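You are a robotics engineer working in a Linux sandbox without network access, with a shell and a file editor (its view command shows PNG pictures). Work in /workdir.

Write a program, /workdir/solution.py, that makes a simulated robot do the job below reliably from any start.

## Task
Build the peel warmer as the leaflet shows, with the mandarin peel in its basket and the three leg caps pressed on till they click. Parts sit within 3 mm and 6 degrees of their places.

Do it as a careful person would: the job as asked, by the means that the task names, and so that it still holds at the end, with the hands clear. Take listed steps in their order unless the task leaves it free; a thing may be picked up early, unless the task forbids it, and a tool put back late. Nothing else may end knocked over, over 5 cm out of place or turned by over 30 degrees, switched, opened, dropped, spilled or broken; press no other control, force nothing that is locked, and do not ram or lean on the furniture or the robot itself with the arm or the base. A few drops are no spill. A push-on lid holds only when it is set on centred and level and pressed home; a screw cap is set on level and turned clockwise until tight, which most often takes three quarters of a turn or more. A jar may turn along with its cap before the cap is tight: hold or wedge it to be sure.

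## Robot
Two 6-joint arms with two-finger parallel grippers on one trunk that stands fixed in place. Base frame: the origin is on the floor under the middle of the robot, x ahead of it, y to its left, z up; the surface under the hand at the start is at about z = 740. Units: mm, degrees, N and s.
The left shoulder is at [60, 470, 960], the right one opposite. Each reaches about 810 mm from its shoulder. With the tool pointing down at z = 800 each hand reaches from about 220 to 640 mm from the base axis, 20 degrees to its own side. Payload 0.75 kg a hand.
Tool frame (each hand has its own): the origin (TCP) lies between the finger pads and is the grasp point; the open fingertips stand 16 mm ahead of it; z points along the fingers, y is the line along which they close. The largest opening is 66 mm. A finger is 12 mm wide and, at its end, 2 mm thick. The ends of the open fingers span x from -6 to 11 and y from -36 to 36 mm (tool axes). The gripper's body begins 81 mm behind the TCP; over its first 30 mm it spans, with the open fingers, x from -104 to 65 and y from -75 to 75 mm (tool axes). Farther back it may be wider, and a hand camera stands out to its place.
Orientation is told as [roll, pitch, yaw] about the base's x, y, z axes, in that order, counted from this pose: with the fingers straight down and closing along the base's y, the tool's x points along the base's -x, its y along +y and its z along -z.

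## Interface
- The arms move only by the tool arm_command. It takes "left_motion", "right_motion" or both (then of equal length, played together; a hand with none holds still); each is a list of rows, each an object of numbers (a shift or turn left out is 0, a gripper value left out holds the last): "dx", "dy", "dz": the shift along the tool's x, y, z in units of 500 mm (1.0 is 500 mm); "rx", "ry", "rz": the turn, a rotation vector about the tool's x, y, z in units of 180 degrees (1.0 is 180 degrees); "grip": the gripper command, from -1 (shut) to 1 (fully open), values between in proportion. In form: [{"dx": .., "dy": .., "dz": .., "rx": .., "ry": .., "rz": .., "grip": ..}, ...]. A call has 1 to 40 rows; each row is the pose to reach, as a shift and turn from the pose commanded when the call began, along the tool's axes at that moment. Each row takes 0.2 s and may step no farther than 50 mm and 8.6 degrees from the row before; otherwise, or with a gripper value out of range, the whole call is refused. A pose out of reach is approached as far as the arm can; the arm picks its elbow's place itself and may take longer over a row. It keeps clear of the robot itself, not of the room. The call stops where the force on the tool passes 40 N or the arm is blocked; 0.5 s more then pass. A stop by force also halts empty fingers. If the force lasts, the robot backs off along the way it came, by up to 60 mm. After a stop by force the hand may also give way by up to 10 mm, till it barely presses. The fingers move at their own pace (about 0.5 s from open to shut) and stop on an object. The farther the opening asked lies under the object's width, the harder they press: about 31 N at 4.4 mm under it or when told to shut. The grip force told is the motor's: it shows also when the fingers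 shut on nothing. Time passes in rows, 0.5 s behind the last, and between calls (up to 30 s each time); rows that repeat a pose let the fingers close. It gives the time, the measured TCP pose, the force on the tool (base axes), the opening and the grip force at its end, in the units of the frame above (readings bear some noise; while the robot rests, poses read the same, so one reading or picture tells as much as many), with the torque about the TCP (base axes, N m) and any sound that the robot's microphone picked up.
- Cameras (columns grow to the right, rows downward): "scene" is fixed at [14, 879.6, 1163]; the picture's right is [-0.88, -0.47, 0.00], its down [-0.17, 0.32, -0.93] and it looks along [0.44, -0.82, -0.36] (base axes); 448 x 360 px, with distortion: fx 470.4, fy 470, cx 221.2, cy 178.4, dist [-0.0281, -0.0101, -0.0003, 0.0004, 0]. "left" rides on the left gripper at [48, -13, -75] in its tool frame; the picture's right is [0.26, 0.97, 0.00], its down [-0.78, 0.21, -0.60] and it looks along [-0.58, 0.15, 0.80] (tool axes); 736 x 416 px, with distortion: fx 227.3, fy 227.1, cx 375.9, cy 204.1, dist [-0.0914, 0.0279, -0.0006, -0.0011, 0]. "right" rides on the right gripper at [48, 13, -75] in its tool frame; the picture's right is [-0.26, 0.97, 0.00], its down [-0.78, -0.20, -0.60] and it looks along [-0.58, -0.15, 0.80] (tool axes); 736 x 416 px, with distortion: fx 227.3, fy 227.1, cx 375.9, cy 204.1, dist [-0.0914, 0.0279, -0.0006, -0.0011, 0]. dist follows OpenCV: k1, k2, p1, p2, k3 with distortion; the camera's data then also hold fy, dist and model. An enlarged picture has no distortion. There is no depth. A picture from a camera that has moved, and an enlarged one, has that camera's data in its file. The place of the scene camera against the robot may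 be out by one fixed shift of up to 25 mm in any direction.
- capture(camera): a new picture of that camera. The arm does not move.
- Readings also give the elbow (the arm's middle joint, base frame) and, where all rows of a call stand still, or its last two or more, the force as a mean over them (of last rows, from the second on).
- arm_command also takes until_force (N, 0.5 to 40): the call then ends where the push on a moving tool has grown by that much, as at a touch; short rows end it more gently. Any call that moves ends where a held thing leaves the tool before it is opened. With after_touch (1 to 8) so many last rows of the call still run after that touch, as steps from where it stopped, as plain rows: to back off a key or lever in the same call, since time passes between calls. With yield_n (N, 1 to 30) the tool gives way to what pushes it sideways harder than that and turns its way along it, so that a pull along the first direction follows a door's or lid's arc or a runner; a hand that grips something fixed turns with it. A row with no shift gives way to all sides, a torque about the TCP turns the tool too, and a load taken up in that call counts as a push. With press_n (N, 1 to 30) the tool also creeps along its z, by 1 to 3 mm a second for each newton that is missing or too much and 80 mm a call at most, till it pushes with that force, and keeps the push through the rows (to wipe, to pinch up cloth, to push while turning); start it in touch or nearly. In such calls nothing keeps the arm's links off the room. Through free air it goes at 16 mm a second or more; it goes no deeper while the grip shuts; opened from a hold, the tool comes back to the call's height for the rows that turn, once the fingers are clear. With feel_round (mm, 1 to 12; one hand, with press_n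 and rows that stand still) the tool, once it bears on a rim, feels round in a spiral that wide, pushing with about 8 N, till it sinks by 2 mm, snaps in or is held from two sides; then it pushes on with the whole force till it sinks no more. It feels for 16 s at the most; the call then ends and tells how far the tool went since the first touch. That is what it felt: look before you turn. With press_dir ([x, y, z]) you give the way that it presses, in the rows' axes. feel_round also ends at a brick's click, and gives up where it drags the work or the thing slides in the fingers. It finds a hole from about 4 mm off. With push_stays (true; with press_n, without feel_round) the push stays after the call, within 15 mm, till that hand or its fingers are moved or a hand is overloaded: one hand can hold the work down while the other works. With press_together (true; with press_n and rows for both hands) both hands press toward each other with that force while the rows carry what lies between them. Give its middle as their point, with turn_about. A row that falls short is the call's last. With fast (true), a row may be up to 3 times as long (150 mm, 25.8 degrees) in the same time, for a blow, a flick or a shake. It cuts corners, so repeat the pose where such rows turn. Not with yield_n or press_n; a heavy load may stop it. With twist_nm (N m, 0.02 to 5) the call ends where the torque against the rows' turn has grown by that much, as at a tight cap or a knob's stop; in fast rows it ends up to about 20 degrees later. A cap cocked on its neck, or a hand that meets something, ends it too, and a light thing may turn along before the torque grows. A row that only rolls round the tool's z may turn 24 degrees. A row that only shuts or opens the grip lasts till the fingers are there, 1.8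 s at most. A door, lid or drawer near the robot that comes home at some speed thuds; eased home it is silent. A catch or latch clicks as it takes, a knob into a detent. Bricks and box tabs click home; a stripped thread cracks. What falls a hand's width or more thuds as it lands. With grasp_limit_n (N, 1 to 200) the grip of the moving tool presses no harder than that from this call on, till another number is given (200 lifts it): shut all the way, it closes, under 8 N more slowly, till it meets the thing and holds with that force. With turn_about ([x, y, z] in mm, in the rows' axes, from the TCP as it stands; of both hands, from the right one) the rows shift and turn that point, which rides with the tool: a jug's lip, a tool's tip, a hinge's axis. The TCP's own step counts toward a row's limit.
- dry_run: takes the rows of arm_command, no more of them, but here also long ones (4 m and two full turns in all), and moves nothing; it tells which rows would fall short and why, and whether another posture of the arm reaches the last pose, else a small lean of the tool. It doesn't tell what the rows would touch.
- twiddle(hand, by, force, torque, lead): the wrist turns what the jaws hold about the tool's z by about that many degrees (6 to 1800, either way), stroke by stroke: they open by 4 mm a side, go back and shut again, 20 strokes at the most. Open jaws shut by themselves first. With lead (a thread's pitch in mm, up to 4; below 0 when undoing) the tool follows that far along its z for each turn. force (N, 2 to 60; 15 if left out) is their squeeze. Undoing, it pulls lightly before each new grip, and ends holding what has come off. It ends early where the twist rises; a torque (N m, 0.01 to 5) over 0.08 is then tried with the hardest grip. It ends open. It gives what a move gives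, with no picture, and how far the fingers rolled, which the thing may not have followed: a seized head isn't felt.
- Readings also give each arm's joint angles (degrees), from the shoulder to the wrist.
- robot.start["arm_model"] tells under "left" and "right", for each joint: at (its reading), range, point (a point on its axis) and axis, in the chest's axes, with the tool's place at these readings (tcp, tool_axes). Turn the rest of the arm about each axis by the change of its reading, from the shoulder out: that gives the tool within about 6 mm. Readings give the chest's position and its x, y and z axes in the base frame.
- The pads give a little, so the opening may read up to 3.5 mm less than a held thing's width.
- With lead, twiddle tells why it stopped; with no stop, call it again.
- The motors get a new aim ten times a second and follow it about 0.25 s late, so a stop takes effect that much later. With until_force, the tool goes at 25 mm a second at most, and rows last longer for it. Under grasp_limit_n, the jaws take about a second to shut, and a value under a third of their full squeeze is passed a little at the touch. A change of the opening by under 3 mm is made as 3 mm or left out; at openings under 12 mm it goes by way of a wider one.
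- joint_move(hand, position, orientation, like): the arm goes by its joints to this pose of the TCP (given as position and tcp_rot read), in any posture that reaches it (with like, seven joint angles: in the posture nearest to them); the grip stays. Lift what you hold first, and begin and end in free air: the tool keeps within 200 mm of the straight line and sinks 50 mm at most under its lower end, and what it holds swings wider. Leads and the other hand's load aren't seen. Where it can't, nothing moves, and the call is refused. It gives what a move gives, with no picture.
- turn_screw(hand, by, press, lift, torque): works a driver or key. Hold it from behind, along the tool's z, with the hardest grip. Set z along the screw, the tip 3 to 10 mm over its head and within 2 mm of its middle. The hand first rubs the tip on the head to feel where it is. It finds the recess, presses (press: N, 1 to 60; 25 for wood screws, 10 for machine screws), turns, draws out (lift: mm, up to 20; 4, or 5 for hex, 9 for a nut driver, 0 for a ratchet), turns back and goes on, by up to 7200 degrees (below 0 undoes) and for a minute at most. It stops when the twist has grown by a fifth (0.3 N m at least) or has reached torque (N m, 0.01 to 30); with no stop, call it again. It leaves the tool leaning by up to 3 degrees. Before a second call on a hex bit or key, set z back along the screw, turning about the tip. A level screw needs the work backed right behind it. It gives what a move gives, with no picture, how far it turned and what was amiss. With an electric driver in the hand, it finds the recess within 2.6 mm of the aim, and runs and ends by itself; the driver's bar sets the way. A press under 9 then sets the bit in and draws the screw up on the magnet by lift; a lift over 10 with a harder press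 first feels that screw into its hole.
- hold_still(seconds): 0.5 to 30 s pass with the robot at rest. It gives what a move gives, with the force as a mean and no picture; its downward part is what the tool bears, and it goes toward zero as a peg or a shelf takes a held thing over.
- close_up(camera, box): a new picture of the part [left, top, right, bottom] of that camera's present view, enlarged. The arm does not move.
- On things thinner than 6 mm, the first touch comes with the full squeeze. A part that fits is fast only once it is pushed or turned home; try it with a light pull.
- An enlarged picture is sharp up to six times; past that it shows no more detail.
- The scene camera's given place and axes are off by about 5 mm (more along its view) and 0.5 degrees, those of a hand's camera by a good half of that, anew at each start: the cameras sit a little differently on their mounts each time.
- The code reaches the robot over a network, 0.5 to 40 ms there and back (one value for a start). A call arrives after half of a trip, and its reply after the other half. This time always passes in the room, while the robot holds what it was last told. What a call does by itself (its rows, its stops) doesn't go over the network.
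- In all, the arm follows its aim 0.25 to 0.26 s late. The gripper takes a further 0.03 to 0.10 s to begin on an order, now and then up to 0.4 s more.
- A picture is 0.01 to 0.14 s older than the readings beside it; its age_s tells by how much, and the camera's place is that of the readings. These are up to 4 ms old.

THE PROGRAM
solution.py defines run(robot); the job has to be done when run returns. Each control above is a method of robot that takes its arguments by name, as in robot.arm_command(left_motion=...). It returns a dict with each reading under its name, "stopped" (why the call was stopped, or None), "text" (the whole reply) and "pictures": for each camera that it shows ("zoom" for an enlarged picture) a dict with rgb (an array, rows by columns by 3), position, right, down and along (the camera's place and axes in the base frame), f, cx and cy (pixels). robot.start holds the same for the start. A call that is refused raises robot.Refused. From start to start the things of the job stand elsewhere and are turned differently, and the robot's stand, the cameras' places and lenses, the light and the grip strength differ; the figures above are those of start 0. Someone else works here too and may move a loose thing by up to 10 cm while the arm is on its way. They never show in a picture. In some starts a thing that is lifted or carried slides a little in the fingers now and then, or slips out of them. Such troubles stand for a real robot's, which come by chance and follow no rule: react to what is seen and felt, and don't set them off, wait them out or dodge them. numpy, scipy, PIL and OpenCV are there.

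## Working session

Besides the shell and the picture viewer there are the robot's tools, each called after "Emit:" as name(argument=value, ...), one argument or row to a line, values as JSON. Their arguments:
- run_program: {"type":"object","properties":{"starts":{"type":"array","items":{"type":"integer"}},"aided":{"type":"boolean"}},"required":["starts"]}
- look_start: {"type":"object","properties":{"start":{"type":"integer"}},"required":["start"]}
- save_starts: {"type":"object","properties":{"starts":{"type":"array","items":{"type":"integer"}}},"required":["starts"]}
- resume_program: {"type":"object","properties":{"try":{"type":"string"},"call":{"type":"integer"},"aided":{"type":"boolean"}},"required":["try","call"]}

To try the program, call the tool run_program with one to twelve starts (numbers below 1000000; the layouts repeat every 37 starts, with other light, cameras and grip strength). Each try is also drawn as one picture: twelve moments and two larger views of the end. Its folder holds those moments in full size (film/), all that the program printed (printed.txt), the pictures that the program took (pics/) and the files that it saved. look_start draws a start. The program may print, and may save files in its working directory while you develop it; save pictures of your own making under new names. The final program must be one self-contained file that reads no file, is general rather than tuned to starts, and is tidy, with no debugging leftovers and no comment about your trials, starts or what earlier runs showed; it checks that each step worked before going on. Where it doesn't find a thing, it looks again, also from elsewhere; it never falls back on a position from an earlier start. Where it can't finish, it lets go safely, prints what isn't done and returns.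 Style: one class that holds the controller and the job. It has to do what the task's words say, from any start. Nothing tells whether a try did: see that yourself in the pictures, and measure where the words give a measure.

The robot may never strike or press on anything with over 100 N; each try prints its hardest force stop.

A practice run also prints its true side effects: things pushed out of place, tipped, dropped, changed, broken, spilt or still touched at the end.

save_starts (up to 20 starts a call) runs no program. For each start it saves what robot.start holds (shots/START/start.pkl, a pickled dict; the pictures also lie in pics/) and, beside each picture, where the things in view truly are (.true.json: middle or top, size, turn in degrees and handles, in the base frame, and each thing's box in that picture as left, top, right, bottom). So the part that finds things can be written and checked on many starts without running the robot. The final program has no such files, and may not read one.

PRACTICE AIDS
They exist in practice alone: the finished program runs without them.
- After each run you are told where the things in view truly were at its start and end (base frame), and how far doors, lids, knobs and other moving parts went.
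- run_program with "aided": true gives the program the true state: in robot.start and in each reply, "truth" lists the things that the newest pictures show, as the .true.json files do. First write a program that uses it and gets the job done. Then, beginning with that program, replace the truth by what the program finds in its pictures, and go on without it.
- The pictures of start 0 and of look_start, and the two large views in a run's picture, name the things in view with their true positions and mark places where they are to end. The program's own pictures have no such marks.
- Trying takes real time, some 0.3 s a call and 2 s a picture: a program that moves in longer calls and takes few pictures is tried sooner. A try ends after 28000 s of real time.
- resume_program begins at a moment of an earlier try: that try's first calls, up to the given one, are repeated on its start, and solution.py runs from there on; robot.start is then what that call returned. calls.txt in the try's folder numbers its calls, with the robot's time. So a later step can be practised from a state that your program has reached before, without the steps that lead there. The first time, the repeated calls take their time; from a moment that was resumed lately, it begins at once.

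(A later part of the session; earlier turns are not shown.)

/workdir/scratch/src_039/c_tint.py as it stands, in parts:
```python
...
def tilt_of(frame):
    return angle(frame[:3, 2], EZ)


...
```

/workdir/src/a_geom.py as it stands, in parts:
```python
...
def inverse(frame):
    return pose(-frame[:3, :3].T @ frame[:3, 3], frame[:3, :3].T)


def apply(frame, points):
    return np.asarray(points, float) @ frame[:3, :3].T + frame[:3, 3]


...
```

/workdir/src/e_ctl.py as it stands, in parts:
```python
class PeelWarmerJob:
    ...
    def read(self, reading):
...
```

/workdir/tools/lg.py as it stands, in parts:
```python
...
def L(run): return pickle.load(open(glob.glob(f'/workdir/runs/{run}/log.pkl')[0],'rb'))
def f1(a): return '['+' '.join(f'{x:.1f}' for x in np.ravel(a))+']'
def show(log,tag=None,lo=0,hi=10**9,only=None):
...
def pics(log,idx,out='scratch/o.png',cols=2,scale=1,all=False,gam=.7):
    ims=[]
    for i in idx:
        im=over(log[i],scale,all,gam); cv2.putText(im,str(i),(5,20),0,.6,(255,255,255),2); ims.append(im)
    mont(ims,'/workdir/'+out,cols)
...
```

Emit:
run_program(
  starts=[58,48,44,41],
)

```text
start 58: the program ran to its end; ended at 1252 s after 1124 calls; force stops 1, the hardest at 40 N; side effects: none; picture: runs/045_start58/film.png
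truly, at the start (base frame, mm): peel warmer base middle [545.0, 19.0, 755.0], turned 3.0 degrees; tealight holder middle [397.0, 149.0, 754.0], turned 5.0 degrees; tealight middle [380.0, 245.0, 756.0], turned -90.0 degrees; glass chimney middle [359.0, 379.0, 774.0], turned -12.0 degrees; brass leg middle [465.0, 165.0, 807.0], turned -90.0 degrees; brass leg middle [530.0, 165.0, 807.0], turned -90.0 degrees; brass leg middle [595.0, 165.0, 807.0], turned -90.0 degrees; pot ring middle [539.0, 325.0, 759.0], turned -90.0 degrees; copper pot middle [560.0, -158.0, 776.0], turned -90.0 degrees; steeping basket middle [647.0, -290.0, 770.0], turned 36.0 degrees; mandarin peel middle [447.0, -122.0, 758.0], turned 131.0 degrees; copper lid middle [358.0, -373.0, 764.0], turned 158.0 degrees; leg cap middle [377.0, -207.0, 757.0], turned 75.0 degrees; leg cap middle [534.0, -382.0, 757.0], turned 20.0 degrees; leg cap middle [471.0, -311.0, 757.0], turned -132.0 degrees; peel warmer parts board middle [485.0, -250.0, 744.0], turned -90.0 degrees
truly, at the end (base frame, mm): peel warmer base middle [545.0, 19.0, 755.0], turned 3.0 degrees; tealight holder middle [545.0, 19.0, 758.0], turned -83.0 degrees; tealight middle [545.0, 18.0, 767.0], turned -9.0 degrees; glass chimney middle [545.0, 19.0, 778.0], turned 34.0 degrees; brass leg middle [600.0, -9.0, 812.0], turned 172.0 degrees; brass leg middle [493.0, -15.0, 812.0], turned -99.0 degrees; brass leg middle [542.0, 81.0, 812.0], turned -103.0 degrees; pot ring middle [537.0, 14.0, 856.0], turned 123.0 degrees; copper pot middle [544.0, 19.0, 850.0], turned -129.0 degrees; steeping basket middle [544.0, 18.0, 867.0], turned 83.0 degrees; copper lid middle [544.0, 19.0, 898.0], turned 94.0 degrees; leg cap middle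 [542.0, 81.0, 869.0], turned 171.0 degrees; leg cap middle [492.0, -15.0, 869.0], turned -45.0 degrees; leg cap middle [600.0, -9.0, 869.0], turned 164.0 degrees; peel warmer parts board middle [485.0, 280.0, 753.0], turned -90.0 degrees; peel warmer parts board middle [485.0, -250.0, 744.0], turned -90.0 degrees
off pot [ 1.1 -0.7] 0.54 held
off basket [-2.1 -1.7] 0.62 held
leg cap: stopped in row 3 (right hand): the force on the tool passed its limit at 40 N (the readings are from after the stop); the commanded pose is now the measured one
off lid [-1.   0.2] 0.65 held
off lid [-0.6  0.6] 0.62 free
copper lid: not seated yet
off lid [-0.7 -1. ] 0.58 free
copper lid: there is no way to take it
copper lid: there is no way to take it
copper lid: there is no way to take it
copper lid: there is no way to take it
copper lid: there is no way to take it
copper lid: there is no way to take it
copper lid: there is no way to take it
copper lid: there is no way to take it
copper lid: there is no way to take it
copper lid: there is no way to take it
copper lid: there is no way to take it
Giving up: the copper lid could not be fitted
Not fitted: copper lid
cpu 135

start 48: the program ran to its end; ended at 1559 s after 1351 calls; force stops 1, the hardest at 40 N; side effects: none; picture: runs/045_start48/film.png
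truly, at the start (base frame, mm): peel warmer base middle [497.0, 17.0, 755.0], turned -97.0 degrees; tealight holder middle [317.0, 141.0, 754.0], turned 91.0 degrees; tealight middle [334.0, 295.0, 756.0], turned 26.0 degrees; glass chimney middle [355.0, 402.0, 774.0], turned 38.0 degrees; brass leg middle [412.0, 170.0, 807.0], turned -87.0 degrees; brass leg middle [477.0, 173.0, 807.0], turned -87.0 degrees; brass leg middle [542.0, 177.0, 807.0], turned -87.0 degrees; pot ring middle [478.0, 334.0, 759.0], turned -87.0 degrees; copper pot middle [516.0, -155.0, 776.0], turned -89.0 degrees; steeping basket middle [579.0, -274.0, 772.0], turned 176.0 degrees; mandarin peel middle [373.0, -337.0, 758.0], turned -157.0 degrees; copper lid middle [413.0, -228.0, 764.0], turned -89.0 degrees; leg cap middle [388.0, -123.0, 757.0], turned 168.0 degrees; leg cap middle [450.0, -309.0, 757.0], turned 155.0 degrees; leg cap middle [344.0, -99.0, 757.0], turned 83.0 degrees; peel warmer parts board middle [426.0, 286.0, 753.0], turned -87.0 degrees
truly, at the end (base frame, mm): peel warmer base middle [497.0, 17.0, 755.0], turned -97.0 degrees; tealight holder middle [497.0, 17.0, 758.0], turned 50.0 degrees; tealight middle [497.0, 18.0, 767.0], turned -61.0 degrees; glass chimney middle [497.0, 17.0, 778.0], turned 76.0 degrees; brass leg middle [559.0, 10.0, 811.0], turned -173.0 degrees; brass leg middle [460.0, -33.0, 811.0], turned -87.0 degrees; brass leg middle [473.0, 74.0, 811.0], turned -92.0 degrees; pot ring middle [492.0, 10.0, 856.0], turned 144.0 degrees; copper pot middle [497.0, 18.0, 850.0], turned -153.0 degrees; steeping basket middle [498.0, 18.0, 866.0], turned 121.0 degrees; copper lid middle [499.0, 17.0, 897.0], turned -157.0 degrees; leg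 cap middle [473.0, 74.0, 869.0], turned 149.0 degrees; leg cap middle [460.0, -33.0, 869.0], turned 120.0 degrees; leg cap middle [559.0, 10.0, 869.0], turned 138.0 degrees; peel warmer parts board middle [425.0, 286.0, 753.0], turned -87.0 degrees; peel warmer parts board middle [442.0, -248.0, 744.0], turned -89.0 degrees
tealight holder: stopped in row 7 (left hand): the held thing left the tool; the commanded pose is now the measured one
leg cap: it is not where it was
off pot [-0.   0.7] 0.55 held
off basket [0.2 1.2] 0.64 held
leg cap: stopped in row 3 (right hand): the force on the tool passed its limit at 40 N (the readings are from after the stop); the commanded pose is now the measured one
mandarin peel: it cannot be seated as it lies in the fingers
off lid [-0.3  3.6] 0.53 held
off lid [1.8 1.7] 0.5 free
copper lid: not seated yet
off lid [ 2.4 -0.1] 0.51 free
copper lid: there is no way to take it
copper lid: there is no way to take it
copper lid: there is no way to take it
copper lid: there is no way to take it
copper lid: there is no way to take it
copper lid: there is no way to take it
copper lid: there is no way to take it
copper lid: there is no way to take it
copper lid: there is no way to take it
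copper lid: there is no way to take it
copper lid: there is no way to take it
Giving up: the copper lid could not be fitted
Not fitted: copper lid
cpu 190

start 44: the program ran to its end; ended at 1419 s after 1251 calls; force stops 0; side effects: none; picture: runs/045_start44/film.png
truly, at the start (base frame, mm): peel warmer base middle [448.0, 71.0, 755.0], turned 3.0 degrees; tealight holder middle [355.0, 208.0, 754.0], turned -123.0 degrees; tealight middle [303.0, 282.0, 756.0], turned -57.0 degrees; glass chimney middle [280.0, 418.0, 772.0], turned -29.0 degrees; brass leg middle [415.0, 215.0, 807.0], turned -90.0 degrees; brass leg middle [480.0, 215.0, 807.0], turned -90.0 degrees; brass leg middle [545.0, 215.0, 807.0], turned -90.0 degrees; pot ring middle [489.0, 375.0, 759.0], turned -90.0 degrees; copper pot middle [517.0, -97.0, 776.0], turned -91.0 degrees; steeping basket middle [518.0, -305.0, 772.0], turned -65.0 degrees; mandarin peel middle [368.0, -255.0, 758.0], turned 8.0 degrees; copper lid middle [413.0, -168.0, 764.0], turned -91.0 degrees; leg cap middle [329.0, -387.0, 749.0], turned -177.0 degrees; leg cap middle [389.0, -334.0, 757.0], turned 29.0 degrees; leg cap middle [276.0, -66.0, 749.0], turned -106.0 degrees; peel warmer parts board middle [441.0, -188.0, 744.0], turned -91.0 degrees
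truly, at the end (base frame, mm): peel warmer base middle [448.0, 71.0, 755.0], turned 3.0 degrees; tealight holder middle [448.0, 71.0, 758.0], turned 138.0 degrees; tealight middle [448.0, 70.0, 767.0], turned -47.0 degrees; glass chimney middle [449.0, 72.0, 778.0], turned 53.0 degrees; brass leg middle [503.0, 42.0, 812.0], turned -83.0 degrees; brass leg middle [396.0, 37.0, 811.0], turned -115.0 degrees; brass leg middle [445.0, 133.0, 811.0], turned -104.0 degrees; pot ring middle [456.0, 66.0, 856.0], turned -117.0 degrees; copper pot middle [447.0, 71.0, 850.0], turned -150.0 degrees; steeping basket middle [447.0, 71.0, 867.0], turned -109.0 degrees; copper lid middle [448.0, 72.0, 898.0], turned 19.0 degrees; leg cap middle [503.0, 42.0, 869.0], turned 96.0 degrees; leg cap middle [396.0, 37.0, 869.0], turned -21.0 degrees; leg cap middle [445.0, 133.0, 869.0], turned -169.0 degrees; peel warmer parts board middle [435.0, 330.0, 753.0], turned -90.0 degrees; peel warmer parts board middle [442.0, -187.0, 744.0], turned -91.0 degrees
leg cap: not seated yet
leg cap: not seated yet
off pot [-0.2 -0.8] 0.51 held
off basket [-0.1  0.3] 0.64 held
copper lid: stopped in row 6 (right hand): the held thing left the tool; the commanded pose is now the measured one
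off lid [-2.2  0.1] 0.53 held
off lid [-0.2  0.6] 0.53 free
copper lid: not seated yet
off lid [ 0.1 -0.9] 0.63 free
copper lid: there is no way to take it
copper lid: there is no way to take it
copper lid: there is no way to take it
copper lid: there is no way to take it
copper lid: there is no way to take it
off lid [ 0.2 -1. ] 0.55 free
off lid [-2.8 -0.3] 0.51 held
off lid [-0.5 -0.3] 0.53 free
The peel warmer is built.
cpu 157

start 41: the program ran to its end; ended at 1097 s after 1027 calls; force stops 2, the hardest at 40 N; side effects: none; picture: runs/045_start41/film.png
truly, at the start (base frame, mm): peel warmer base middle [535.0, 15.0, 755.0], turned -90.0 degrees; tealight holder middle [333.0, 160.0, 752.0], turned 123.0 degrees; tealight middle [395.0, 410.0, 756.0], turned -6.0 degrees; glass chimney middle [410.0, 258.0, 774.0], turned 87.0 degrees; brass leg middle [465.0, 177.0, 807.0], turned -87.0 degrees; brass leg middle [530.0, 180.0, 807.0], turned -87.0 degrees; brass leg middle [595.0, 184.0, 807.0], turned -87.0 degrees; pot ring middle [532.0, 341.0, 759.0], turned -87.0 degrees; copper pot middle [578.0, -224.0, 776.0], turned 88.0 degrees; steeping basket middle [557.0, -366.0, 772.0], turned 77.0 degrees; mandarin peel middle [383.0, -394.0, 758.0], turned 147.0 degrees; copper lid middle [367.0, -126.0, 764.0], turned -78.0 degrees; leg cap middle [446.0, -88.0, 749.0], turned -90.0 degrees; leg cap middle [432.0, -334.0, 757.0], turned -52.0 degrees; leg cap middle [362.0, -204.0, 757.0], turned 68.0 degrees; peel warmer parts board middle [476.0, -270.0, 744.0], turned -93.0 degrees
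truly, at the end (base frame, mm): peel warmer base middle [535.0, 15.0, 755.0], turned -90.0 degrees; tealight holder middle [535.0, 15.0, 758.0], turned -120.0 degrees; tealight middle [536.0, 14.0, 767.0], turned -104.0 degrees; glass chimney middle [536.0, 15.0, 778.0], turned 159.0 degrees; brass leg middle [597.0, 15.0, 812.0], turned -171.0 degrees; brass leg middle [504.0, -39.0, 811.0], turned -177.0 degrees; brass leg middle [504.0, 69.0, 812.0], turned -117.0 degrees; pot ring middle [530.0, 7.0, 856.0], turned 150.0 degrees; copper pot middle [534.0, 14.0, 850.0], turned -171.0 degrees; steeping basket middle [534.0, 15.0, 867.0], turned 71.0 degrees; mandarin peel middle [383.0, -394.0, 758.0], turned 147.0 degrees; copper lid middle [367.0, -126.0, 764.0], turned -78.0 degrees; leg cap middle [504.0, -39.0, 869.0], turned -29.0 degrees; leg cap middle [504.0, 69.0, 869.0], turned 56.0 degrees; leg cap middle [596.0, 15.0, 869.0], turned -5.0 degrees; peel warmer parts board middle [480.0, 293.0, 753.0], turned -87.0 degrees
off pot [-1.7 -1.2] 0.62 held
off basket [0.8 0.6] 0.62 held
steeping basket: stopped in row 1 (right hand): the force on the tool passed its limit at 40 N (the readings are from after the stop); the commanded pose is now the measured one
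off basket [1.2 1.6] 0.6 held
leg cap: stopped in row 3 (left hand): the force on the tool passed its limit at 40 N (the readings are from after the stop); the commanded pose is now the measured one
leg cap: there is no way to press it
leg cap: there is no way to press it
leg cap: there is no way to press it
leg cap: there is no way to press it
leg cap: there is no way to press it
leg cap: there is no way to press it
leg cap: there is no way to press it
leg cap: there is no way to press it
leg cap: there is no way to press it
leg cap: there is no way to press it
leg cap: there is no way to press it
Giving up: the leg cap could not be fitted
Not fitted: leg cap, mandarin peel, copper lid
cpu 105
```

```bash
cd /workdir && cat > scratch/q5.py <<'E'
exec(open('/workdir/tools/lg.py').read())
for r in ('045_start41','045_start58','045_start48'):
    log=L(r)
    for i,d in enumerate(log):
        if d.get('stopped') and 'force' in d['stopped']:
            print('=====',r,i,d['tag']); show(log,lo=i-14,hi=i+4)
E
python3 scratch/q5.py
```

```text
===== 045_start41 794 basket
780 859 arm_c put_on/lower/steer miss[2.0 1.4 2.5] tz863.0 F[-2.8 -2.8 1.6]
781 860 arm_c put_on/lower/steer miss[-0.2 -0.9 -3.5] tz865.5 F[1.0 0.8 0.9] push1.6
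782 861 arm_c put_on/lower/steer miss[-1.0 -0.4 -1.5] tz858.9 F[-1.3 -1.3 0.3]
783 862 arm_c put_on/lower/steer miss[0.1 1.2 3.3] tz854.4 F[0.0 -0.2 1.9]
784 863 arm_c put_on/lower/steer miss[-0.6 -0.1 -0.2] tz854.8 F[1.3 1.9 3.2]
785 864 arm_c put_on/lower/steer miss[-0.2 -0.8 -2.0] tz851.6 F[-4.2 -3.9 -0.4]
786 865 arm_c put_on/lower/steer miss[1.9 0.2 1.4] tz846.6 F[-3.6 -4.6 0.2]
787 866 arm_c put_on/lower/steer miss[0.7 -0.1 2.5] tz844.9 F[-4.1 -4.6 1.3]
788 867 arm_c put_on/lower/steer miss[-1.6 -2.2 -7.3] tz847.4 F[0.8 0.8 4.6] push1.6
789 868 arm_c put_on/centre at[558.6 -20.5 887.6] w1.9 F[-0.8 -0.9 2.2]
790 0 close put_on/centre/track base True [536.0 13.6 739.0] ax[-0.1 0.2] f0.55 n134
791 0 close put_on/centre/track pot True [536.2 14.1 820.9] ax[-0.0 0.2] f0.66 n87
792 0 close put_on/centre/track basket True [537.3 14.5 840.7] ax[0.1 0.1] f0.73 n286 grip[26.6 42.4 47.7] gax[-34.2 -1.8 -45.9]
793 0 close put_on/centre
794 869 arm_c put_on/let_go STOP stopped in row 1 (right hand): the force on the tool passed 
795 0 close recover/track basket True [536.3 15.4 840.9] ax[0.4 0.3] f0.72 n292 grip[26.9 42.4 47.7] gax[-34.6 -1.9 -45.7]
796 871 arm_c recover/slide at[560.3 -18.3 930.7] w1.9 F[2.0 1.7 -4.9]
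797 872 joint recover
798 0 close recover/track basket True [539.2 16.8 883.7] ax[-0.6 -0.5] f0.67 n349 grip[27.0 42.2 48.1] gax[-34.4 -1.5 -45.8]
===== 045_start41 955 cap0
941 1033 arm_c press_cap/slide at[596.1 16.1 895.9] w0.0 F[-13.3 9.2 -1.0]
942 1035 arm_c press_cap/settle/steer miss[0.3 -0.2 0.1] tz880.7 F[-4.9 3.3 1.1]
943 1036 arm_c press_cap/lower/steer miss[0.9 -0.5 2.9] tz877.8 F[2.1 -1.7 2.8]
944 1036 arm_c press_cap/lower/steer miss[0.0 0.2 -0.0] tz877.7 F[-10.2 6.2 1.2]
945 1037 arm_c press_cap/lower/steer miss[0.5 -0.5 2.9] tz874.6 F[5.3 -2.2 6.6]
946 1038 arm_c press_cap/lower/steer miss[-0.1 0.3 -0.2] tz877.5 F[11.2 -6.9 9.8] push1.6
947 1039 arm_c press_cap/lower/steer miss[-0.2 0.4 0.0] tz877.3 F[-8.6 4.8 8.7] push1.6
948 1040 arm_c press_cap/lower/steer miss[-0.2 0.1 0.3] tz877.3 F[-8.1 5.2 9.4] push1.6
949 1041 arm_c press_cap/lower/steer miss[0.2 -0.1 -0.1] tz877.6 F[3.2 -1.6 13.8] push1.6
950 1042 arm_c press_cap/lower/steer miss[0.2 -0.3 -0.3] tz877.5 F[7.7 -6.2 17.0] push1.6
951 1043 arm_c press_cap/lower/steer miss[-0.3 0.1 0.2] tz877.3 F[0.6 -0.6 17.9] push1.6
952 1044 arm_c press_cap/press/steer miss[0.1 -0.1 -0.1] tz877.4 F[-8.5 6.4 19.1] push4.0
953 1046 arm_c press_cap/press/steer miss[0.3 -0.1 -0.2] tz877.4 F[9.0 -6.2 27.8] push4.0
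954 1047 arm_c press_cap/press/steer miss[0.1 -0.1 -0.0] tz877.2 F[-4.7 3.3 27.5] push4.0
955 1048 arm_c press_cap/press/steer STOP stopped in row 3 (left hand): the force on the tool passed i
956 1049 arm_c recover at[600.0 15.4 884.3] w10.0 F[0.5 0.7 -0.4]
957 1051 arm_c recover/slide at[587.9 36.4 931.2] w10.0 F[15.6 -9.2 -1.0]
958 1052 joint recover
959 1054 arm_c find_base_again/travel at[521.2 77.6 931.9] w10.0 F[11.4 -7.2 -1.4]
===== 045_start58 934 cap1
920 1003 arm_c press_cap/settle/steer miss[0.5 0.1 -0.2] tz883.7 F[-0.5 0.1 1.4]
921 1004 arm_c press_cap/lower/steer miss[-1.7 -0.1 0.3] tz880.5 F[-8.1 -8.4 -0.5]
922 1005 arm_c press_cap/lower/steer miss[1.9 1.6 3.2] tz877.8 F[-1.3 -1.3 2.3]
923 1006 arm_c press_cap/lower/steer miss[0.1 0.8 2.0] tz878.0 F[-4.0 -3.3 2.8]
924 1007 arm_c press_cap/lower/steer miss[0.1 0.5 -0.3] tz880.0 F[1.0 0.7 9.2] push1.6
925 1008 arm_c press_cap/lower/steer miss[0.3 0.4 0.1] tz879.7 F[4.3 5.7 11.9] push1.6
926 1009 arm_c press_cap/lower/steer miss[-0.5 -0.2 -0.3] tz879.8 F[0.0 0.8 12.2] push1.6
927 1010 arm_c press_cap/lower/steer miss[0.1 -0.2 -0.0] tz879.5 F[3.4 2.7 13.4] push1.6
928 1011 arm_c press_cap/lower/steer miss[-0.1 0.1 0.0] tz879.5 F[4.6 4.7 15.6] push1.6
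929 1012 arm_c press_cap/lower/steer miss[-0.3 0.0 -0.1] tz879.5 F[1.5 3.1 16.6] push1.6
930 1013 arm_c press_cap/lower/steer miss[1.0 1.1 3.2] tz876.4 F[4.8 7.0 20.3]
931 1014 arm_c press_cap/press/steer miss[-0.0 -0.3 -0.0] tz879.6 F[3.1 3.5 23.2] push4.0
932 1015 arm_c press_cap/press/steer miss[-0.0 -0.2 0.0] tz879.6 F[8.4 8.6 29.6] push4.0
933 1016 arm_c press_cap/press/steer miss[-0.6 -0.7 -0.3] tz879.6 F[1.9 3.1 32.7] push4.0
934 1018 arm_c press_cap/press/steer STOP stopped in row 3 (right hand): the force on the tool passed 
935 1019 arm_c recover at[498.7 -16.7 886.3] w9.9 F[2.2 0.9 1.1]
936 1020 arm_c recover/slide at[486.2 -29.7 934.3] w9.9 F[9.3 9.9 -0.9]
937 1021 joint recover
938 1025 arm_c find_base_again/travel at[290.5 -469.1 1031.3] w9.9 F[6.1 -0.1 2.2]
===== 045_start48 912 cap0
898 1014 arm_c press_cap/slide at[558.8 4.0 896.6] w0.0 F[-12.1 -10.1 -0.6]
899 1015 arm_c press_cap/settle/steer miss[0.1 -0.0 -0.7] tz884.2 F[-11.9 -10.3 0.2]
900 1016 arm_c press_cap/lower/steer miss[-1.1 1.1 0.8] tz880.5 F[-8.2 -6.8 0.8]
901 1017 arm_c press_cap/lower/steer miss[0.2 1.3 3.1] tz878.3 F[-11.2 -8.4 2.4]
902 1018 arm_c press_cap/lower/steer miss[0.5 1.9 2.9] tz878.4 F[-11.1 -8.7 2.6]
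903 1019 arm_c press_cap/lower/steer miss[-0.0 0.6 -0.2] tz881.3 F[6.0 6.1 8.2] push1.6
904 1020 arm_c press_cap/lower/steer miss[-0.1 0.6 -0.1] tz881.0 F[4.1 3.9 10.9] push1.6
905 1021 arm_c press_cap/lower/steer miss[-0.3 1.1 0.0] tz880.9 F[-4.8 -3.2 10.0] push1.6
906 1022 arm_c press_cap/lower/steer miss[-0.6 0.5 -0.1] tz880.9 F[6.2 5.8 14.8] push1.6
907 1023 arm_c press_cap/lower/steer miss[-0.8 -0.1 -0.0] tz880.8 F[-3.1 -1.8 14.7] push1.6
908 1024 arm_c press_cap/lower/steer miss[-0.6 0.1 0.0] tz880.8 F[-3.1 -1.0 16.0] push1.6
909 1025 arm_c press_cap/press/steer miss[0.0 0.1 -0.1] tz880.8 F[-8.3 -6.5 19.9] push4.0
910 1026 arm_c press_cap/press/steer miss[0.5 0.9 -0.2] tz880.7 F[0.8 1.2 24.6] push4.0
911 1028 arm_c press_cap/press/steer miss[-0.1 0.1 0.1] tz880.5 F[2.3 2.9 30.1] push4.0
912 1029 arm_c press_cap/press/steer STOP stopped in row 3 (right hand): the force on the tool passed 
913 1030 arm_c recover at[558.8 6.8 887.9] w10.1 F[-3.3 -2.6 0.7]
914 1032 arm_c recover/slide at[547.9 -14.9 933.0] w10.1 F[12.7 9.7 -1.3]
915 1033 joint recover
916 1036 arm_c find_base_again/travel at[288.7 -471.2 1031.4] w10.1 F[4.8 -0.2 0.9]
```

```bash
cd /workdir && cat > scratch/q6.py <<'E'
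exec(open('/workdir/tools/lg.py').read())
log=L('045_start41')
for i in range(784,797):
    d=log[i]
    print(i,d['call'],d.get('time'),d.get('right_position'),d.get('right_tcp_rot'),d.get('right_ft_force'),d.get('right_torque'),d.get('right_gripper_width'),d.get('right_gripper_force'),d.get('right_joint angles'),d.get('heard'))
    if 'aim' in d: print('    aim-q',f1(np.degrees(d['aim']-d['q'])*10),'q',f1(np.degrees(d['q'])))
    elif 'q' in d: print('    q',f1(np.degrees(d['q'])))
print(log[794]['stopped'])
pics(log,[790,792,793,795],gam=.8)
E
python3 scratch/q6.py; sed -n 1,143p src/d_kin.py
```

```text
784 arm_command 863.1 [556.2, -23.2, 914.5] [2.1, -37.0, 31.0] [1.3, 1.9, 3.2] [-0.1, 0.17, -0.04] 2.2 33.2 [43.6, 45.0, 0.0, 55.8, -8.0, 42.9, 16.0] None
    aim-q [-1.2 -3.7 -6.2 0.4 0.4 0.8] q [43.6 56.1 44.7 -8.1 42.7 16.0]
785 arm_command 864.0 [556.8, -24.2, 909.3] [2.5, -36.5, 30.5] [-4.2, -3.9, -0.4] [-0.11, 0.01, -0.02] 2.2 33.3 [43.5, 45.4, 0.0, 55.8, -7.6, 42.8, 16.0] None
    aim-q [0.1 -5.5 -5.5 -4.0 -1.6 7.9] q [43.4 56.6 44.7 -7.7 42.7 16.0]
786 arm_command 865.0 [557.9, -23.7, 907.9] [1.8, -37.0, 30.4] [-3.6, -4.6, 0.2] [0.15, -0.02, 0.04] 2.2 33.0 [43.7, 45.6, 0.0, 55.9, -9.3, 42.3, 17.6] None
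    aim-q [1.0 -4.6 -6.2 -0.8 0.9 2.5] q [43.7 56.8 44.7 -9.2 42.2 17.5]
787 arm_command 865.9 [557.6, -23.8, 907.3] [1.9, -36.9, 30.2] [-4.1, -4.6, 1.3] [0.11, -0.21, 0.04] 2.2 33.0 [43.7, 45.6, 0.0, 56.0, -9.2, 42.3, 17.6] None
    aim-q [1.5 -2.2 -6.7 -0.7 0.1 0.7] q [43.7 56.8 44.8 -9.2 42.3 17.7]
788 arm_command 867.0 [555.9, -24.8, 900.4] [1.3, -35.9, 30.9] [0.8, 0.8, 4.6] [0.01, -0.08, 0.0] 2.2 33.0 [43.8, 46.1, 0.0, 56.0, -9.1, 42.8, 17.1] None
    aim-q [1.6 -5.0 2.6 -1.6 -1.3 1.1] q [43.7 57.3 44.8 -9.2 42.8 17.2]
789 arm_command 868.0 [556.0, -24.5, 900.1] [1.3, -35.6, 30.9] [-0.8, -0.9, 2.2] [-0.08, 0.1, 0.02] 1.9 33.4 [43.8, 46.4, 0.0, 55.5, -9.0, 43.4, 17.0] None
    aim-q [0.7 -7.7 5.2 -3.4 -7.1 2.7] q [43.7 57.6 44.2 -9.0 43.4 17.0]
790 close_up None None None None None None None None None
    q [43.8 57.5 44.3 -9.0 43.3 17.0]
791 close_up None None None None None None None None None
    q [43.7 57.6 44.3 -9.1 43.1 17.1]
792 close_up None None None None None None None None None
    q [43.7 57.6 44.4 -9.1 43.0 17.1]
793 close_up None None None None None None None None None
    q [43.7 57.6 44.4 -9.1 43.0 17.1]
794 arm_command 869.4 [555.7, -23.3, 900.8] [1.2, -36.0, 31.0] [3.1, 3.1, 0.5] [-0.15, 0.05, -0.02] 1.9 32.9 [43.9, 46.3, 0.0, 55.5, -9.3, 43.0, 17.3] None
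795 close_up None None None None None None None None None
    q [43.9 57.5 44.4 -9.3 42.9 17.2]
796 arm_command 871.2 [557.1, -22.2, 943.1] [1.9, -37.1, 30.5] [2.0, 1.7, -4.9] [0.07, -0.2, 0.01] 1.9 32.8 [43.8, 44.1, 0.0, 51.9, -8.2, 47.6, 16.1] None
    aim-q [0.9 -15.6 -3.9 0.6 0.7 -4.7] q [43.8 55.4 40.7 -8.3 47.6 16.3]
stopped in row 1 (right hand): the force on the tool passed its limit at 40 N (the readings are from after the stop); the commanded pose is now the measured one


# ---- The arms

HANDS = ("left", "right")
CAMERA_PLACES = {"left": (48.25, -12.8, -74.6), "right": (48.25, 12.8, -74.6)}
PAD = 11.0  # how far ahead of the TCP the pads hold a part
PLATFORM_EDGE = (140, 0, -125)  # from the shoulder
TOOL_DOWN = np.diag([-1.0, 1.0, -1.0])
JOINT_LOW = np.radians([-150, -60, 8, -168, 8, -168])
JOINT_HIGH = np.radians([150, 78, 150, 168, 120, 168])
STIFFNESS = 1000 * np.degrees([3.0, 4.5, 4.0, 2.0, 2.0, 2.0])  # N mm a radian
# How far the tool may miss when a joint turns back through its play, backward and forward.
REVERSAL_ERROR = np.array([[0.4, 1.6, 1.3, 0.25, 0.25, 0.0], [0.4, 0.0, 1.3, 0.25, 0.25, 0.0]])
# An arm's trim holds its joints' offsets and sags and its camera's shift and turn.
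TRIM_SPREAD = np.r_[[3.0] * 6, 0.1, 0.15, 0.4, 0.4, [3.5] * 3, [0.4] * 3]
SIGHTING_SPREAD = np.r_[[0.3] * 3, np.radians([0.12] * 3)]


def leaning(azimuth, lean):
    """Tool axes with the fingers leaning toward an azimuth, the camera behind them."""
    return about_z(azimuth) @ about_y(-np.radians(lean)) @ TOOL_DOWN


def bearing(arm, point):
    return np.degrees(np.arctan2(point[1] - arm.shoulder[1], point[0] - arm.shoulder[0]))


def chain(arm, q):
    """The tool's pose at some joint angles, with each joint's axis and a point on it."""
    waist = turn(EZ * q[0])
    upper, fore = waist @ about_y(q[1]), waist @ about_y(q[1] + q[2])
    rolled = fore @ turn(EZ * q[3])
    hand = rolled @ about_y(q[4]) @ turn(EZ * q[5])
    elbow = arm.shoulder + arm.links[0] * upper[:, 2]
    wrist = elbow + arm.links[1] * fore[:, 2]
    axes = np.array([EZ, waist[:, 1], waist[:, 1], fore[:, 2], rolled[:, 1], hand[:, 2]])
    points = np.array([arm.shoulder, arm.shoulder, elbow, wrist, wrist, wrist])
    return pose(wrist + arm.links[2] * hand[:, 2], hand), axes, points


def forward(arm, q):
    return chain(arm, q)[0]


def jacobian(arm, q, point):
    """The twist of the hand about a point, for each joint's turn."""
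    _, axes, points = chain(arm, q)
    return np.vstack([np.cross(axes, point - points).T, axes.T])


def solve_joints(arm, frame):
    """Joint angles for a tool pose, with the elbow up and the wrist bent down."""
    upper, fore, tool = arm.links
    x, y, z = frame[:3, 3] - tool * frame[:3, 2] - arm.shoulder
    bend = np.arccos(np.clip((x * x + y * y + z * z - upper ** 2 - fore ** 2) / (2 * upper * fore), -1, 1))
    waist = np.arctan2(y, x)
    shoulder = np.arctan2(np.hypot(x, y), z) - np.arctan2(fore * np.sin(bend), upper + fore * np.cos(bend))
    rest = (turn(EZ * waist) @ about_y(shoulder + bend)).T @ frame[:3, :3]
    return np.array([waist, shoulder, bend, np.arctan2(rest[1, 2], rest[0, 2]),
                     np.arccos(np.clip(rest[2, 2], -1, 1)), np.arctan2(rest[2, 1], -rest[2, 0])])


def weight_torques(arm, q):
    """About how hard (N m) the links' weight turns each joint."""
    tool, axes, points = chain(arm, q)
    centres = np.array([(points[1] + points[2]) / 2, (points[2] + points[3]) / 2, tool[:3, 3] - 110 * tool[:3, 2]])
    carried = np.array([[1, 1, 1], [0, 1, 1], [0, 0, 1], [0, 0, 1]])
    levers = carried @ centres - carried.sum(axis=1)[:, None] * points[1:5]
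    return np.r_[0, 0.009 * (axes[1:5, 1] * levers[:, 0] - axes[1:5, 0] * levers[:, 1]), 0]


def joint_errors(arm, q, trim):
    """How far the links stand from the motors' readings: an offset, and a sag under their weight."""
    return np.radians(trim[:6] + np.r_[0, trim[6:10], 0] * weight_torques(arm, q))


def lag(arm, q):
    """How far friction and weight keep the aims from the joints, going backward and going forward."""
    load = weight_torques(arm, q)[1]
    return np.radians([[-0.07, -0.19 - 0.21 * load, -0.95, -0.16, -0.2, -0.17],
                       [0.07, 0.05 - 0.05 * load, -0.05, 0.16, 0.2, 0.17]])


def camera_mount(arm, trim):
    return arm.mount @ pose(trim[10:13], turn(np.radians(trim[13:16])))


def camera_at(arm, q, trim):
    return forward(arm, q + joint_errors(arm, q, trim)) @ camera_mount(arm, trim)


def tool_at(arm, q):
    """Where the fingers truly are at these readings."""
    return camera_at(arm, q, arm.trim) @ inverse(arm.eye)


def joints_for(arm, tool):
    """The readings at which the fingers truly have this pose."""
    links = solve_joints(arm, tool @ arm.eye @ inverse(camera_mount(arm, arm.trim)))
    return links - joint_errors(arm, links - np.radians(arm.trim[:6]), arm.trim)


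def strain(q):
    """How awkward a posture is; infinite past the joints' ends."""
    if (q < JOINT_LOW).any() or (q > JOINT_HIGH).any():
        return np.inf
    _, _, elbow, roll, pitch, spin = np.abs(np.degrees(q))
    return (max(0, 45 - elbow) / 12) ** 2 + (max(0, 30 - pitch) / 8) ** 2 + (max(0, elbow - 125) / 12) ** 2 \
        + (roll / 90) ** 2 + (max(0, spin - 120) / 25) ** 2 + (max(0, pitch - 105) / 8) ** 2


def novelty(q, others):
    """How much a posture differs from the most like of some others."""
    return min(np.linalg.norm(np.degrees(q - other) * [2, 2, 1, 1, 1, 0.4]) for other in others) / 10


def fine_step(arm, tool, point, slack=1.0):
    """The joints' step toward a tool pose, judged at a point of the tool. A joint that would have to turn back
    through its play stays still if the others can make up for it. Slack is how little the height matters."""
    now = tool_at(arm, arm.q)
    weights = np.array([1, 1, 1 / slack, 55, 55, 55])
    error = weights * np.r_[apply(tool, point) - apply(now, point), twist_to(now, tool)[3:]]
    rows = weights[:, None] * jacobian(arm, arm.q, apply(now, point))
    best = (np.inf, None)
    for free in product((True, False), repeat=5):
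        free, step = np.array(free + (True,)), np.zeros(6)
        step[free] = np.linalg.lstsq(rows[:, free], error, rcond=1e-3)[0]
        cost = ((rows @ step - error) ** 2).sum() + (np.where(step < 0, *REVERSAL_ERROR)[step * arm.way < 0] ** 2).sum()
        best = min(best, (cost, step), key=lambda option: option[0])
    return best[1]


def grasp(kind, lean, side, azimuth, lying=False):
    """The tool's pose in a part's frame: across the part, or on its wall at one side."""
    radius, height = PARTS[kind].hold
    if lying and kind != "leg":
        height = min(height, 0.4 * SHAPES[kind].height)
    return pose(rotation=about_z(azimuth)) @ pose([0, side * radius, height], leaning(0, lean)) @ pose(-PAD * EZ)


def backed(tool, distance):
    return tool @ pose(-distance * EZ)
```

View /workdir/scratch/o.png

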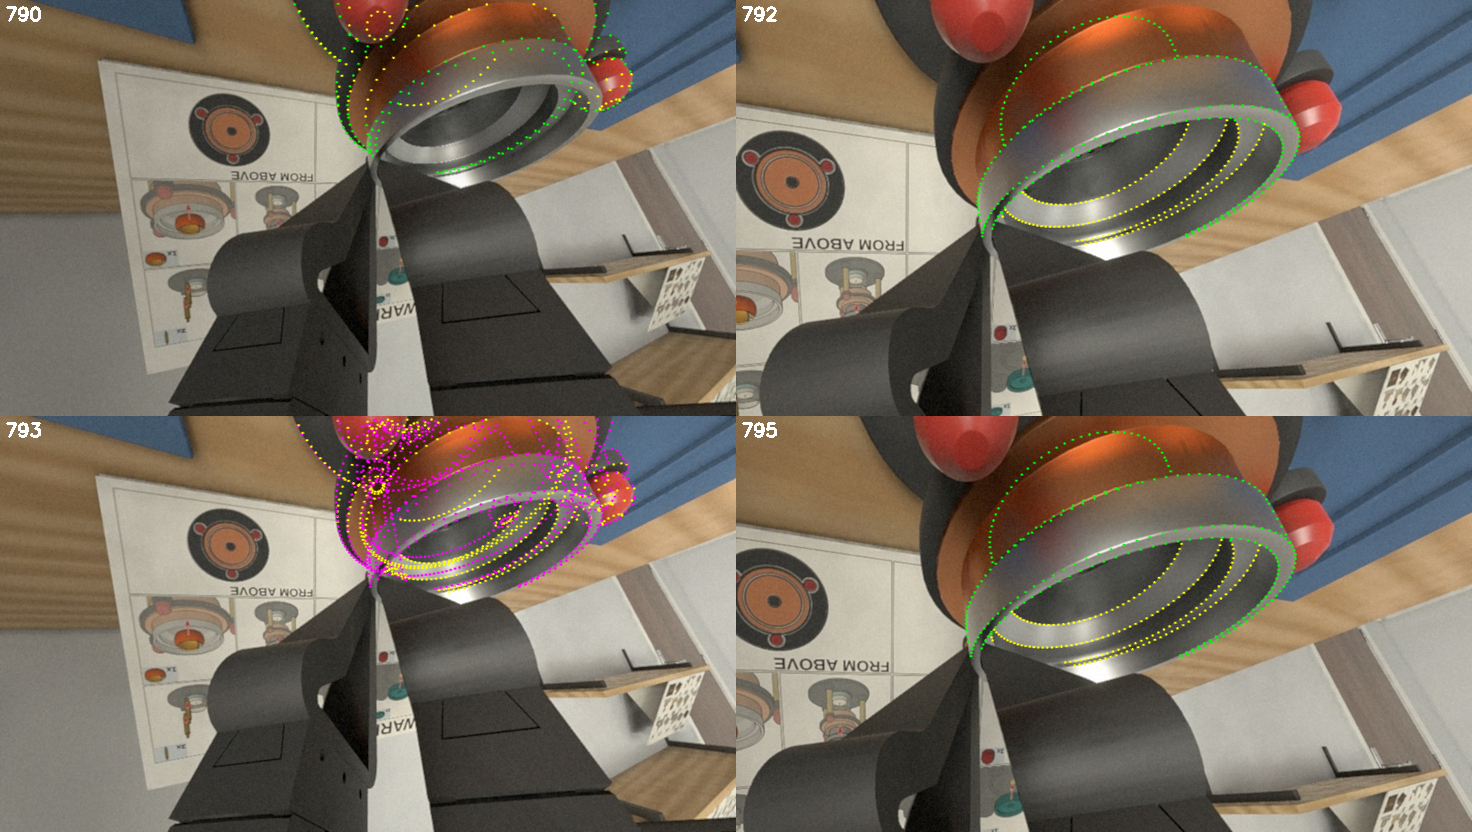

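```bash
cd /workdir && grep -H "force on the tool" runs/0[2-4]*/printed.txt | cut -c1-110; ls runs | wc -l; cat > scratch/q7.py <<'E'
exec(open('/workdir/tools/lg.py').read())
# creep of the joints between pictures while a seated part is held
for r in sorted(glob.glob('/workdir/runs/0[34][058]_start*/log.pkl')):
    r=r.split('/')[-2]; log=L(r); s=r
    for tag in ('pot','basket','lid'):
        idx=[i for i,d in enumerate(log) if d['tag']==tag and 'centre' in d['stack'] and d['call']=='close_up']
        if idx:
            i=idx[0]; s+=f" {tag} {np.degrees(np.abs(log[i+2]['q']-log[i]['q']).max()):.2f} w{log[i-1].get(log[i]['h']+'_gripper_width')}"
    print(s)
E
python3 scratch/q7.py
```

```text
runs/022_start22/printed.txt:FAILED stopped in row 18 (left hand): the force on the tool passed its limit at 4
runs/022_start9/printed.txt:FAILED stopped in row 16 (left hand): the force on the tool passed its limit at 42
runs/024_start7/printed.txt:FAILED stopped in row 6 (right hand): the force on the tool passed its limit at 48
runs/028_start7/printed.txt:right hand: stopped in row 5 (right hand): the force on the tool passed its limit 
runs/028_start7/printed.txt:right hand: stopped in row 1 (right hand): the force on the tool passed its limit 
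runs/028_start7/printed.txt:leg cap: stopped in row 8 (right hand): the force on the tool passed its limit at 
runs/028_start7/printed.txt:leg cap: stopped in row 4 (right hand): the force on the tool passed its limit at 
runs/028_start7/printed.txt:right hand: stopped in row 3 (right hand): the force on the tool passed its limit 
runs/033_start25/printed.txt:tealight: stopped in row 3 (left hand): the force on the tool passed its limit at
runs/036_start36/printed.txt:leg: stopped in row 2 (left hand): the force on the tool passed its limit at 43 N
runs/036_start36/printed.txt:leg: stopped in row 2 (left hand): the force on the tool passed its limit at 43 N
runs/036_start36/printed.txt:leg: stopped in row 2 (left hand): the force on the tool passed its limit at 46 N
runs/036_start36/printed.txt:leg: stopped in row 1 (left hand): the force on the tool passed its limit at 41 N
runs/036_start36/printed.txt:leg: stopped in row 2 (left hand): the force on the tool passed its limit at 41 N
runs/036_start36/printed.txt:leg: stopped in row 2 (left hand): the force on the tool passed its limit at 48 N
runs/036_start36/printed.txt:leg: stopped in row 2 (left hand): the force on the tool passed its limit at 42 N
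runs/036_start36/printed.txt:leg: stopped in row 2 (left hand): the force on the tool passed its limit at 47 N
runs/036_start36/printed.txt:leg: stopped in row 2 (left hand): the force on the tool passed its limit at 41 N
runs/038_start39/printed.txt:leg cap: stopped in row 3 (right hand): the force on the tool passed its limit at
runs/045_start41/printed.txt:steeping basket: stopped in row 1 (right hand): the force on the tool passed its 
runs/045_start41/printed.txt:leg cap: stopped in row 3 (left hand): the force on the tool passed its limit at 
runs/045_start48/printed.txt:leg cap: stopped in row 3 (right hand): the force on the tool passed its limit at
runs/045_start58/printed.txt:leg cap: stopped in row 3 (right hand): the force on the tool passed its limit at
126
035_start36
038_start37 pot 0.02 w3.5 basket 0.03 w1.8 lid 0.01 w18.8
038_start38 pot 0.03 w3.4 basket 0.05 w2.5 lid 0.00 w18.7
038_start39 pot 0.00 w2.8 basket 0.01 w1.2 lid 0.02 w18.8
038_start40 pot 0.02 w3.1 basket 0.01 w2.4 lid 0.01 w18.7
038_start41 pot 0.02 w3.3 basket 0.00 w1.9 lid 0.01 w18.9
038_start42 pot 0.00 w2.6 basket 0.05 w2.6 lid 0.01 w18.8
038_start43 pot 0.00 w2.1 basket 0.03 w2.7 lid 0.03 w18.9
038_start44 pot 0.03 w3.1 basket 0.01 w1.9 lid 0.06 w18.9
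038_start45 pot 0.02 w2.0 basket 0.00 w2.4 lid 0.04 w18.6
038_start46 pot 0.03 w3.0 basket 0.02 w1.1 lid 0.01 w18.9
038_start62 pot 0.01 w3.0 basket 0.01 w2.5 lid 0.00 w18.8
038_start73 pot 0.04 w2.8 basket 0.05 w2.6 lid 0.04 w18.7
040_start48 pot 0.04 w3.2 basket 0.02 w1.1 lid 0.01 w18.7
040_start58 pot 0.03 w3.2 basket 0.01 w2.5 lid 0.00 w18.9
045_start41 pot 0.01 w3.0 basket 0.33 w1.9
045_start44 pot 0.03 w3.1 basket 0.04 w1.4 lid 0.03 w18.7
045_start48 pot 0.05 w2.2 basket 0.03 w1.1 lid 0.05 w18.7
045_start58 pot 0.03 w3.0 basket 0.01 w2.8 lid 0.01 w18.9
```

```bash
cd /workdir && cat > scratch/q8.py <<'E'
exec(open('/workdir/tools/lg.py').read())
for r in ('045_start58','045_start48','045_start44','045_start41'):
    log=L(r); print('==',r)
    k=max(i for i,d in enumerate(log) if d['tag']=='basket')
    base=None
    for i,d in enumerate(log):
        if 'track' in d:
            kind,ok,fr,gr,fo,co,he=d['track']
            if kind=='base' and ok: base=fr
            if kind=='ring' and ok: ring=fr
            if kind=='cap' and not he and base is not None and np.linalg.norm((fr-base)[:2,3])<80:
                print(i,'after' if i>k else 'before',d['tag'],'/'.join(d['stack']),ok,f"z over base {apply(inverse(base),fr[:3,3])[2]:.1f} over ring {apply(inverse(ring),fr[:3,3])[2]:.1f} tilt {tilt_of(fr):.1f} f{fo:.2f} n{co:.0f}")
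        if d.get('heard'): print(i,d['tag'],'heard',d['heard'])
E
python3 scratch/q8.py
```

```text
== 045_start58
578 cap0 heard snap
631 cap2 heard snap
688 before cap1 track True z over base 122.0 over ring 9.6 tilt 0.3 f0.66 n172
691 before cap1 press_cap/track True z over base 122.4 over ring 10.0 tilt 0.6 f0.68 n163
710 cap1 heard snap
845 after cap0 track True z over base 120.5 over ring 8.6 tilt 0.6 f0.67 n151
848 after cap0 press_cap/track True z over base 120.8 over ring 8.8 tilt 0.6 f0.69 n162
869 after cap0 press_cap/track True z over base 120.3 over ring 8.4 tilt 0.7 f0.69 n156
874 after cap2 track False z over base 120.0 over ring 8.0 tilt 0.0 f0.00 n0
882 after cap2 press_cap/track True z over base 120.1 over ring 8.1 tilt 0.2 f0.65 n170
902 after cap2 press_cap/track True z over base 119.8 over ring 7.8 tilt 0.3 f0.64 n151
908 after cap1 track True z over base 120.6 over ring 8.4 tilt 0.1 f0.73 n138
912 after cap1 press_cap/track True z over base 121.4 over ring 9.2 tilt 0.5 f0.68 n162
943 after cap1 track True z over base 120.8 over ring 8.6 tilt 0.4 f0.73 n138
947 after cap1 press_cap/track True z over base 121.2 over ring 9.0 tilt 0.5 f0.68 n161
966 after cap1 press_cap/track True z over base 121.1 over ring 8.9 tilt 0.2 f0.65 n152
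== 045_start48
586 cap0 heard snap
640 cap1 heard snap
708 cap2 heard snap
862 after cap1 track True z over base 121.1 over ring 8.9 tilt 0.3 f0.73 n138
865 after cap1 press_cap/track True z over base 121.6 over ring 9.5 tilt 0.3 f0.75 n164
888 after cap1 press_cap/track True z over base 121.5 over ring 9.4 tilt 0.2 f0.79 n166
893 after cap0 track True z over base 120.6 over ring 8.5 tilt 0.5 f0.64 n55
897 after cap0 press_cap/track True z over base 120.2 over ring 8.1 tilt 0.4 f0.70 n172
921 after cap0 track False z over base 120.2 over ring 8.0 tilt 0.0 f0.00 n0
929 after cap0 press_cap/track True z over base 120.5 over ring 8.3 tilt 0.6 f0.68 n170
952 after cap0 press_cap/track True z over base 120.5 over ring 8.3 tilt 0.8 f0.66 n152
958 after cap2 track True z over base 120.8 over ring 8.4 tilt 0.2 f0.71 n135
962 after cap2 press_cap/track True z over base 121.0 over ring 8.6 tilt 0.2 f0.75 n154
986 after cap2 press_cap/track True z over base 121.1 over ring 8.7 tilt 0.3 f0.77 n150
== 045_start44
590 cap0 heard snap
652 before cap2 track True z over base 121.6 over ring 9.4 tilt 0.5 f0.75 n170
656 before cap2 press_cap/track True z over base 122.8 over ring 10.6 tilt 0.2 f0.76 n158
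675 cap2 heard snap
728 cap1 heard snap
883 after cap2 track False z over base 119.9 over ring 8.0 tilt 0.0 f0.00 n0
889 after cap2 press_cap/track True z over base 119.9 over ring 7.9 tilt 0.6 f0.63 n131
909 after cap2 press_cap/track True z over base 119.9 over ring 8.0 tilt 0.5 f0.68 n130
914 after cap1 track True z over base 120.1 over ring 8.0 tilt 0.5 f0.77 n115
917 after cap1 press_cap/track True z over base 120.4 over ring 8.3 tilt 0.5 f0.79 n166
940 after cap1 press_cap/track True z over base 120.2 over ring 8.1 tilt 0.5 f0.79 n168
945 after cap0 track True z over base 120.4 over ring 8.1 tilt 0.4 f0.71 n125
948 after cap0 press_cap/track True z over base 120.8 over ring 8.5 tilt 0.6 f0.76 n153
970 after cap0 press_cap/track True z over base 121.2 over ring 8.9 tilt 0.6 f0.73 n158
== 045_start41
539 cap0 heard snap
600 cap1 heard snap
665 cap2 heard snap
898 after cap2 track True z over base 120.3 over ring 8.3 tilt 0.6 f0.68 n151
902 after cap2 press_cap/track True z over base 120.7 over ring 8.7 tilt 0.9 f0.57 n166
927 after cap2 press_cap/track True z over base 120.5 over ring 8.5 tilt 1.0 f0.58 n163
933 after cap0 track False z over base 120.0 over ring 8.0 tilt 0.0 f0.00 n0
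940 after cap0 press_cap/track True z over base 119.1 over ring 7.1 tilt 0.7 f0.56 n151
963 after cap0 track True z over base 119.5 over ring 7.7 tilt 0.1 f0.60 n68
969 after cap0 track True z over base 119.4 over ring 7.7 tilt 0.1 f0.65 n65
975 after cap0 track True z over base 119.5 over ring 7.7 tilt 0.1 f0.65 n63
981 after cap0 track True z over base 119.6 over ring 7.7 tilt 0.1 f0.65 n58
987 after cap0 track True z over base 119.5 over ring 7.7 tilt 0.1 f0.63 n73
993 after cap0 track True z over base 119.4 over ring 7.6 tilt 0.1 f0.65 n66
999 after cap0 track True z over base 119.4 over ring 7.7 tilt 0.2 f0.62 n67
1005 after cap0 track True z over base 119.4 over ring 7.6 tilt 0.1 f0.60 n73
1011 after cap0 track True z over base 119.4 over ring 7.7 tilt 0.1 f0.64 n59
1017 after cap0 track True z over base 119.4 over ring 7.7 tilt 0.1 f0.63 n69
1023 after cap0 track True z over base 119.5 over ring 7.7 tilt 0.1 f0.62 n70
```

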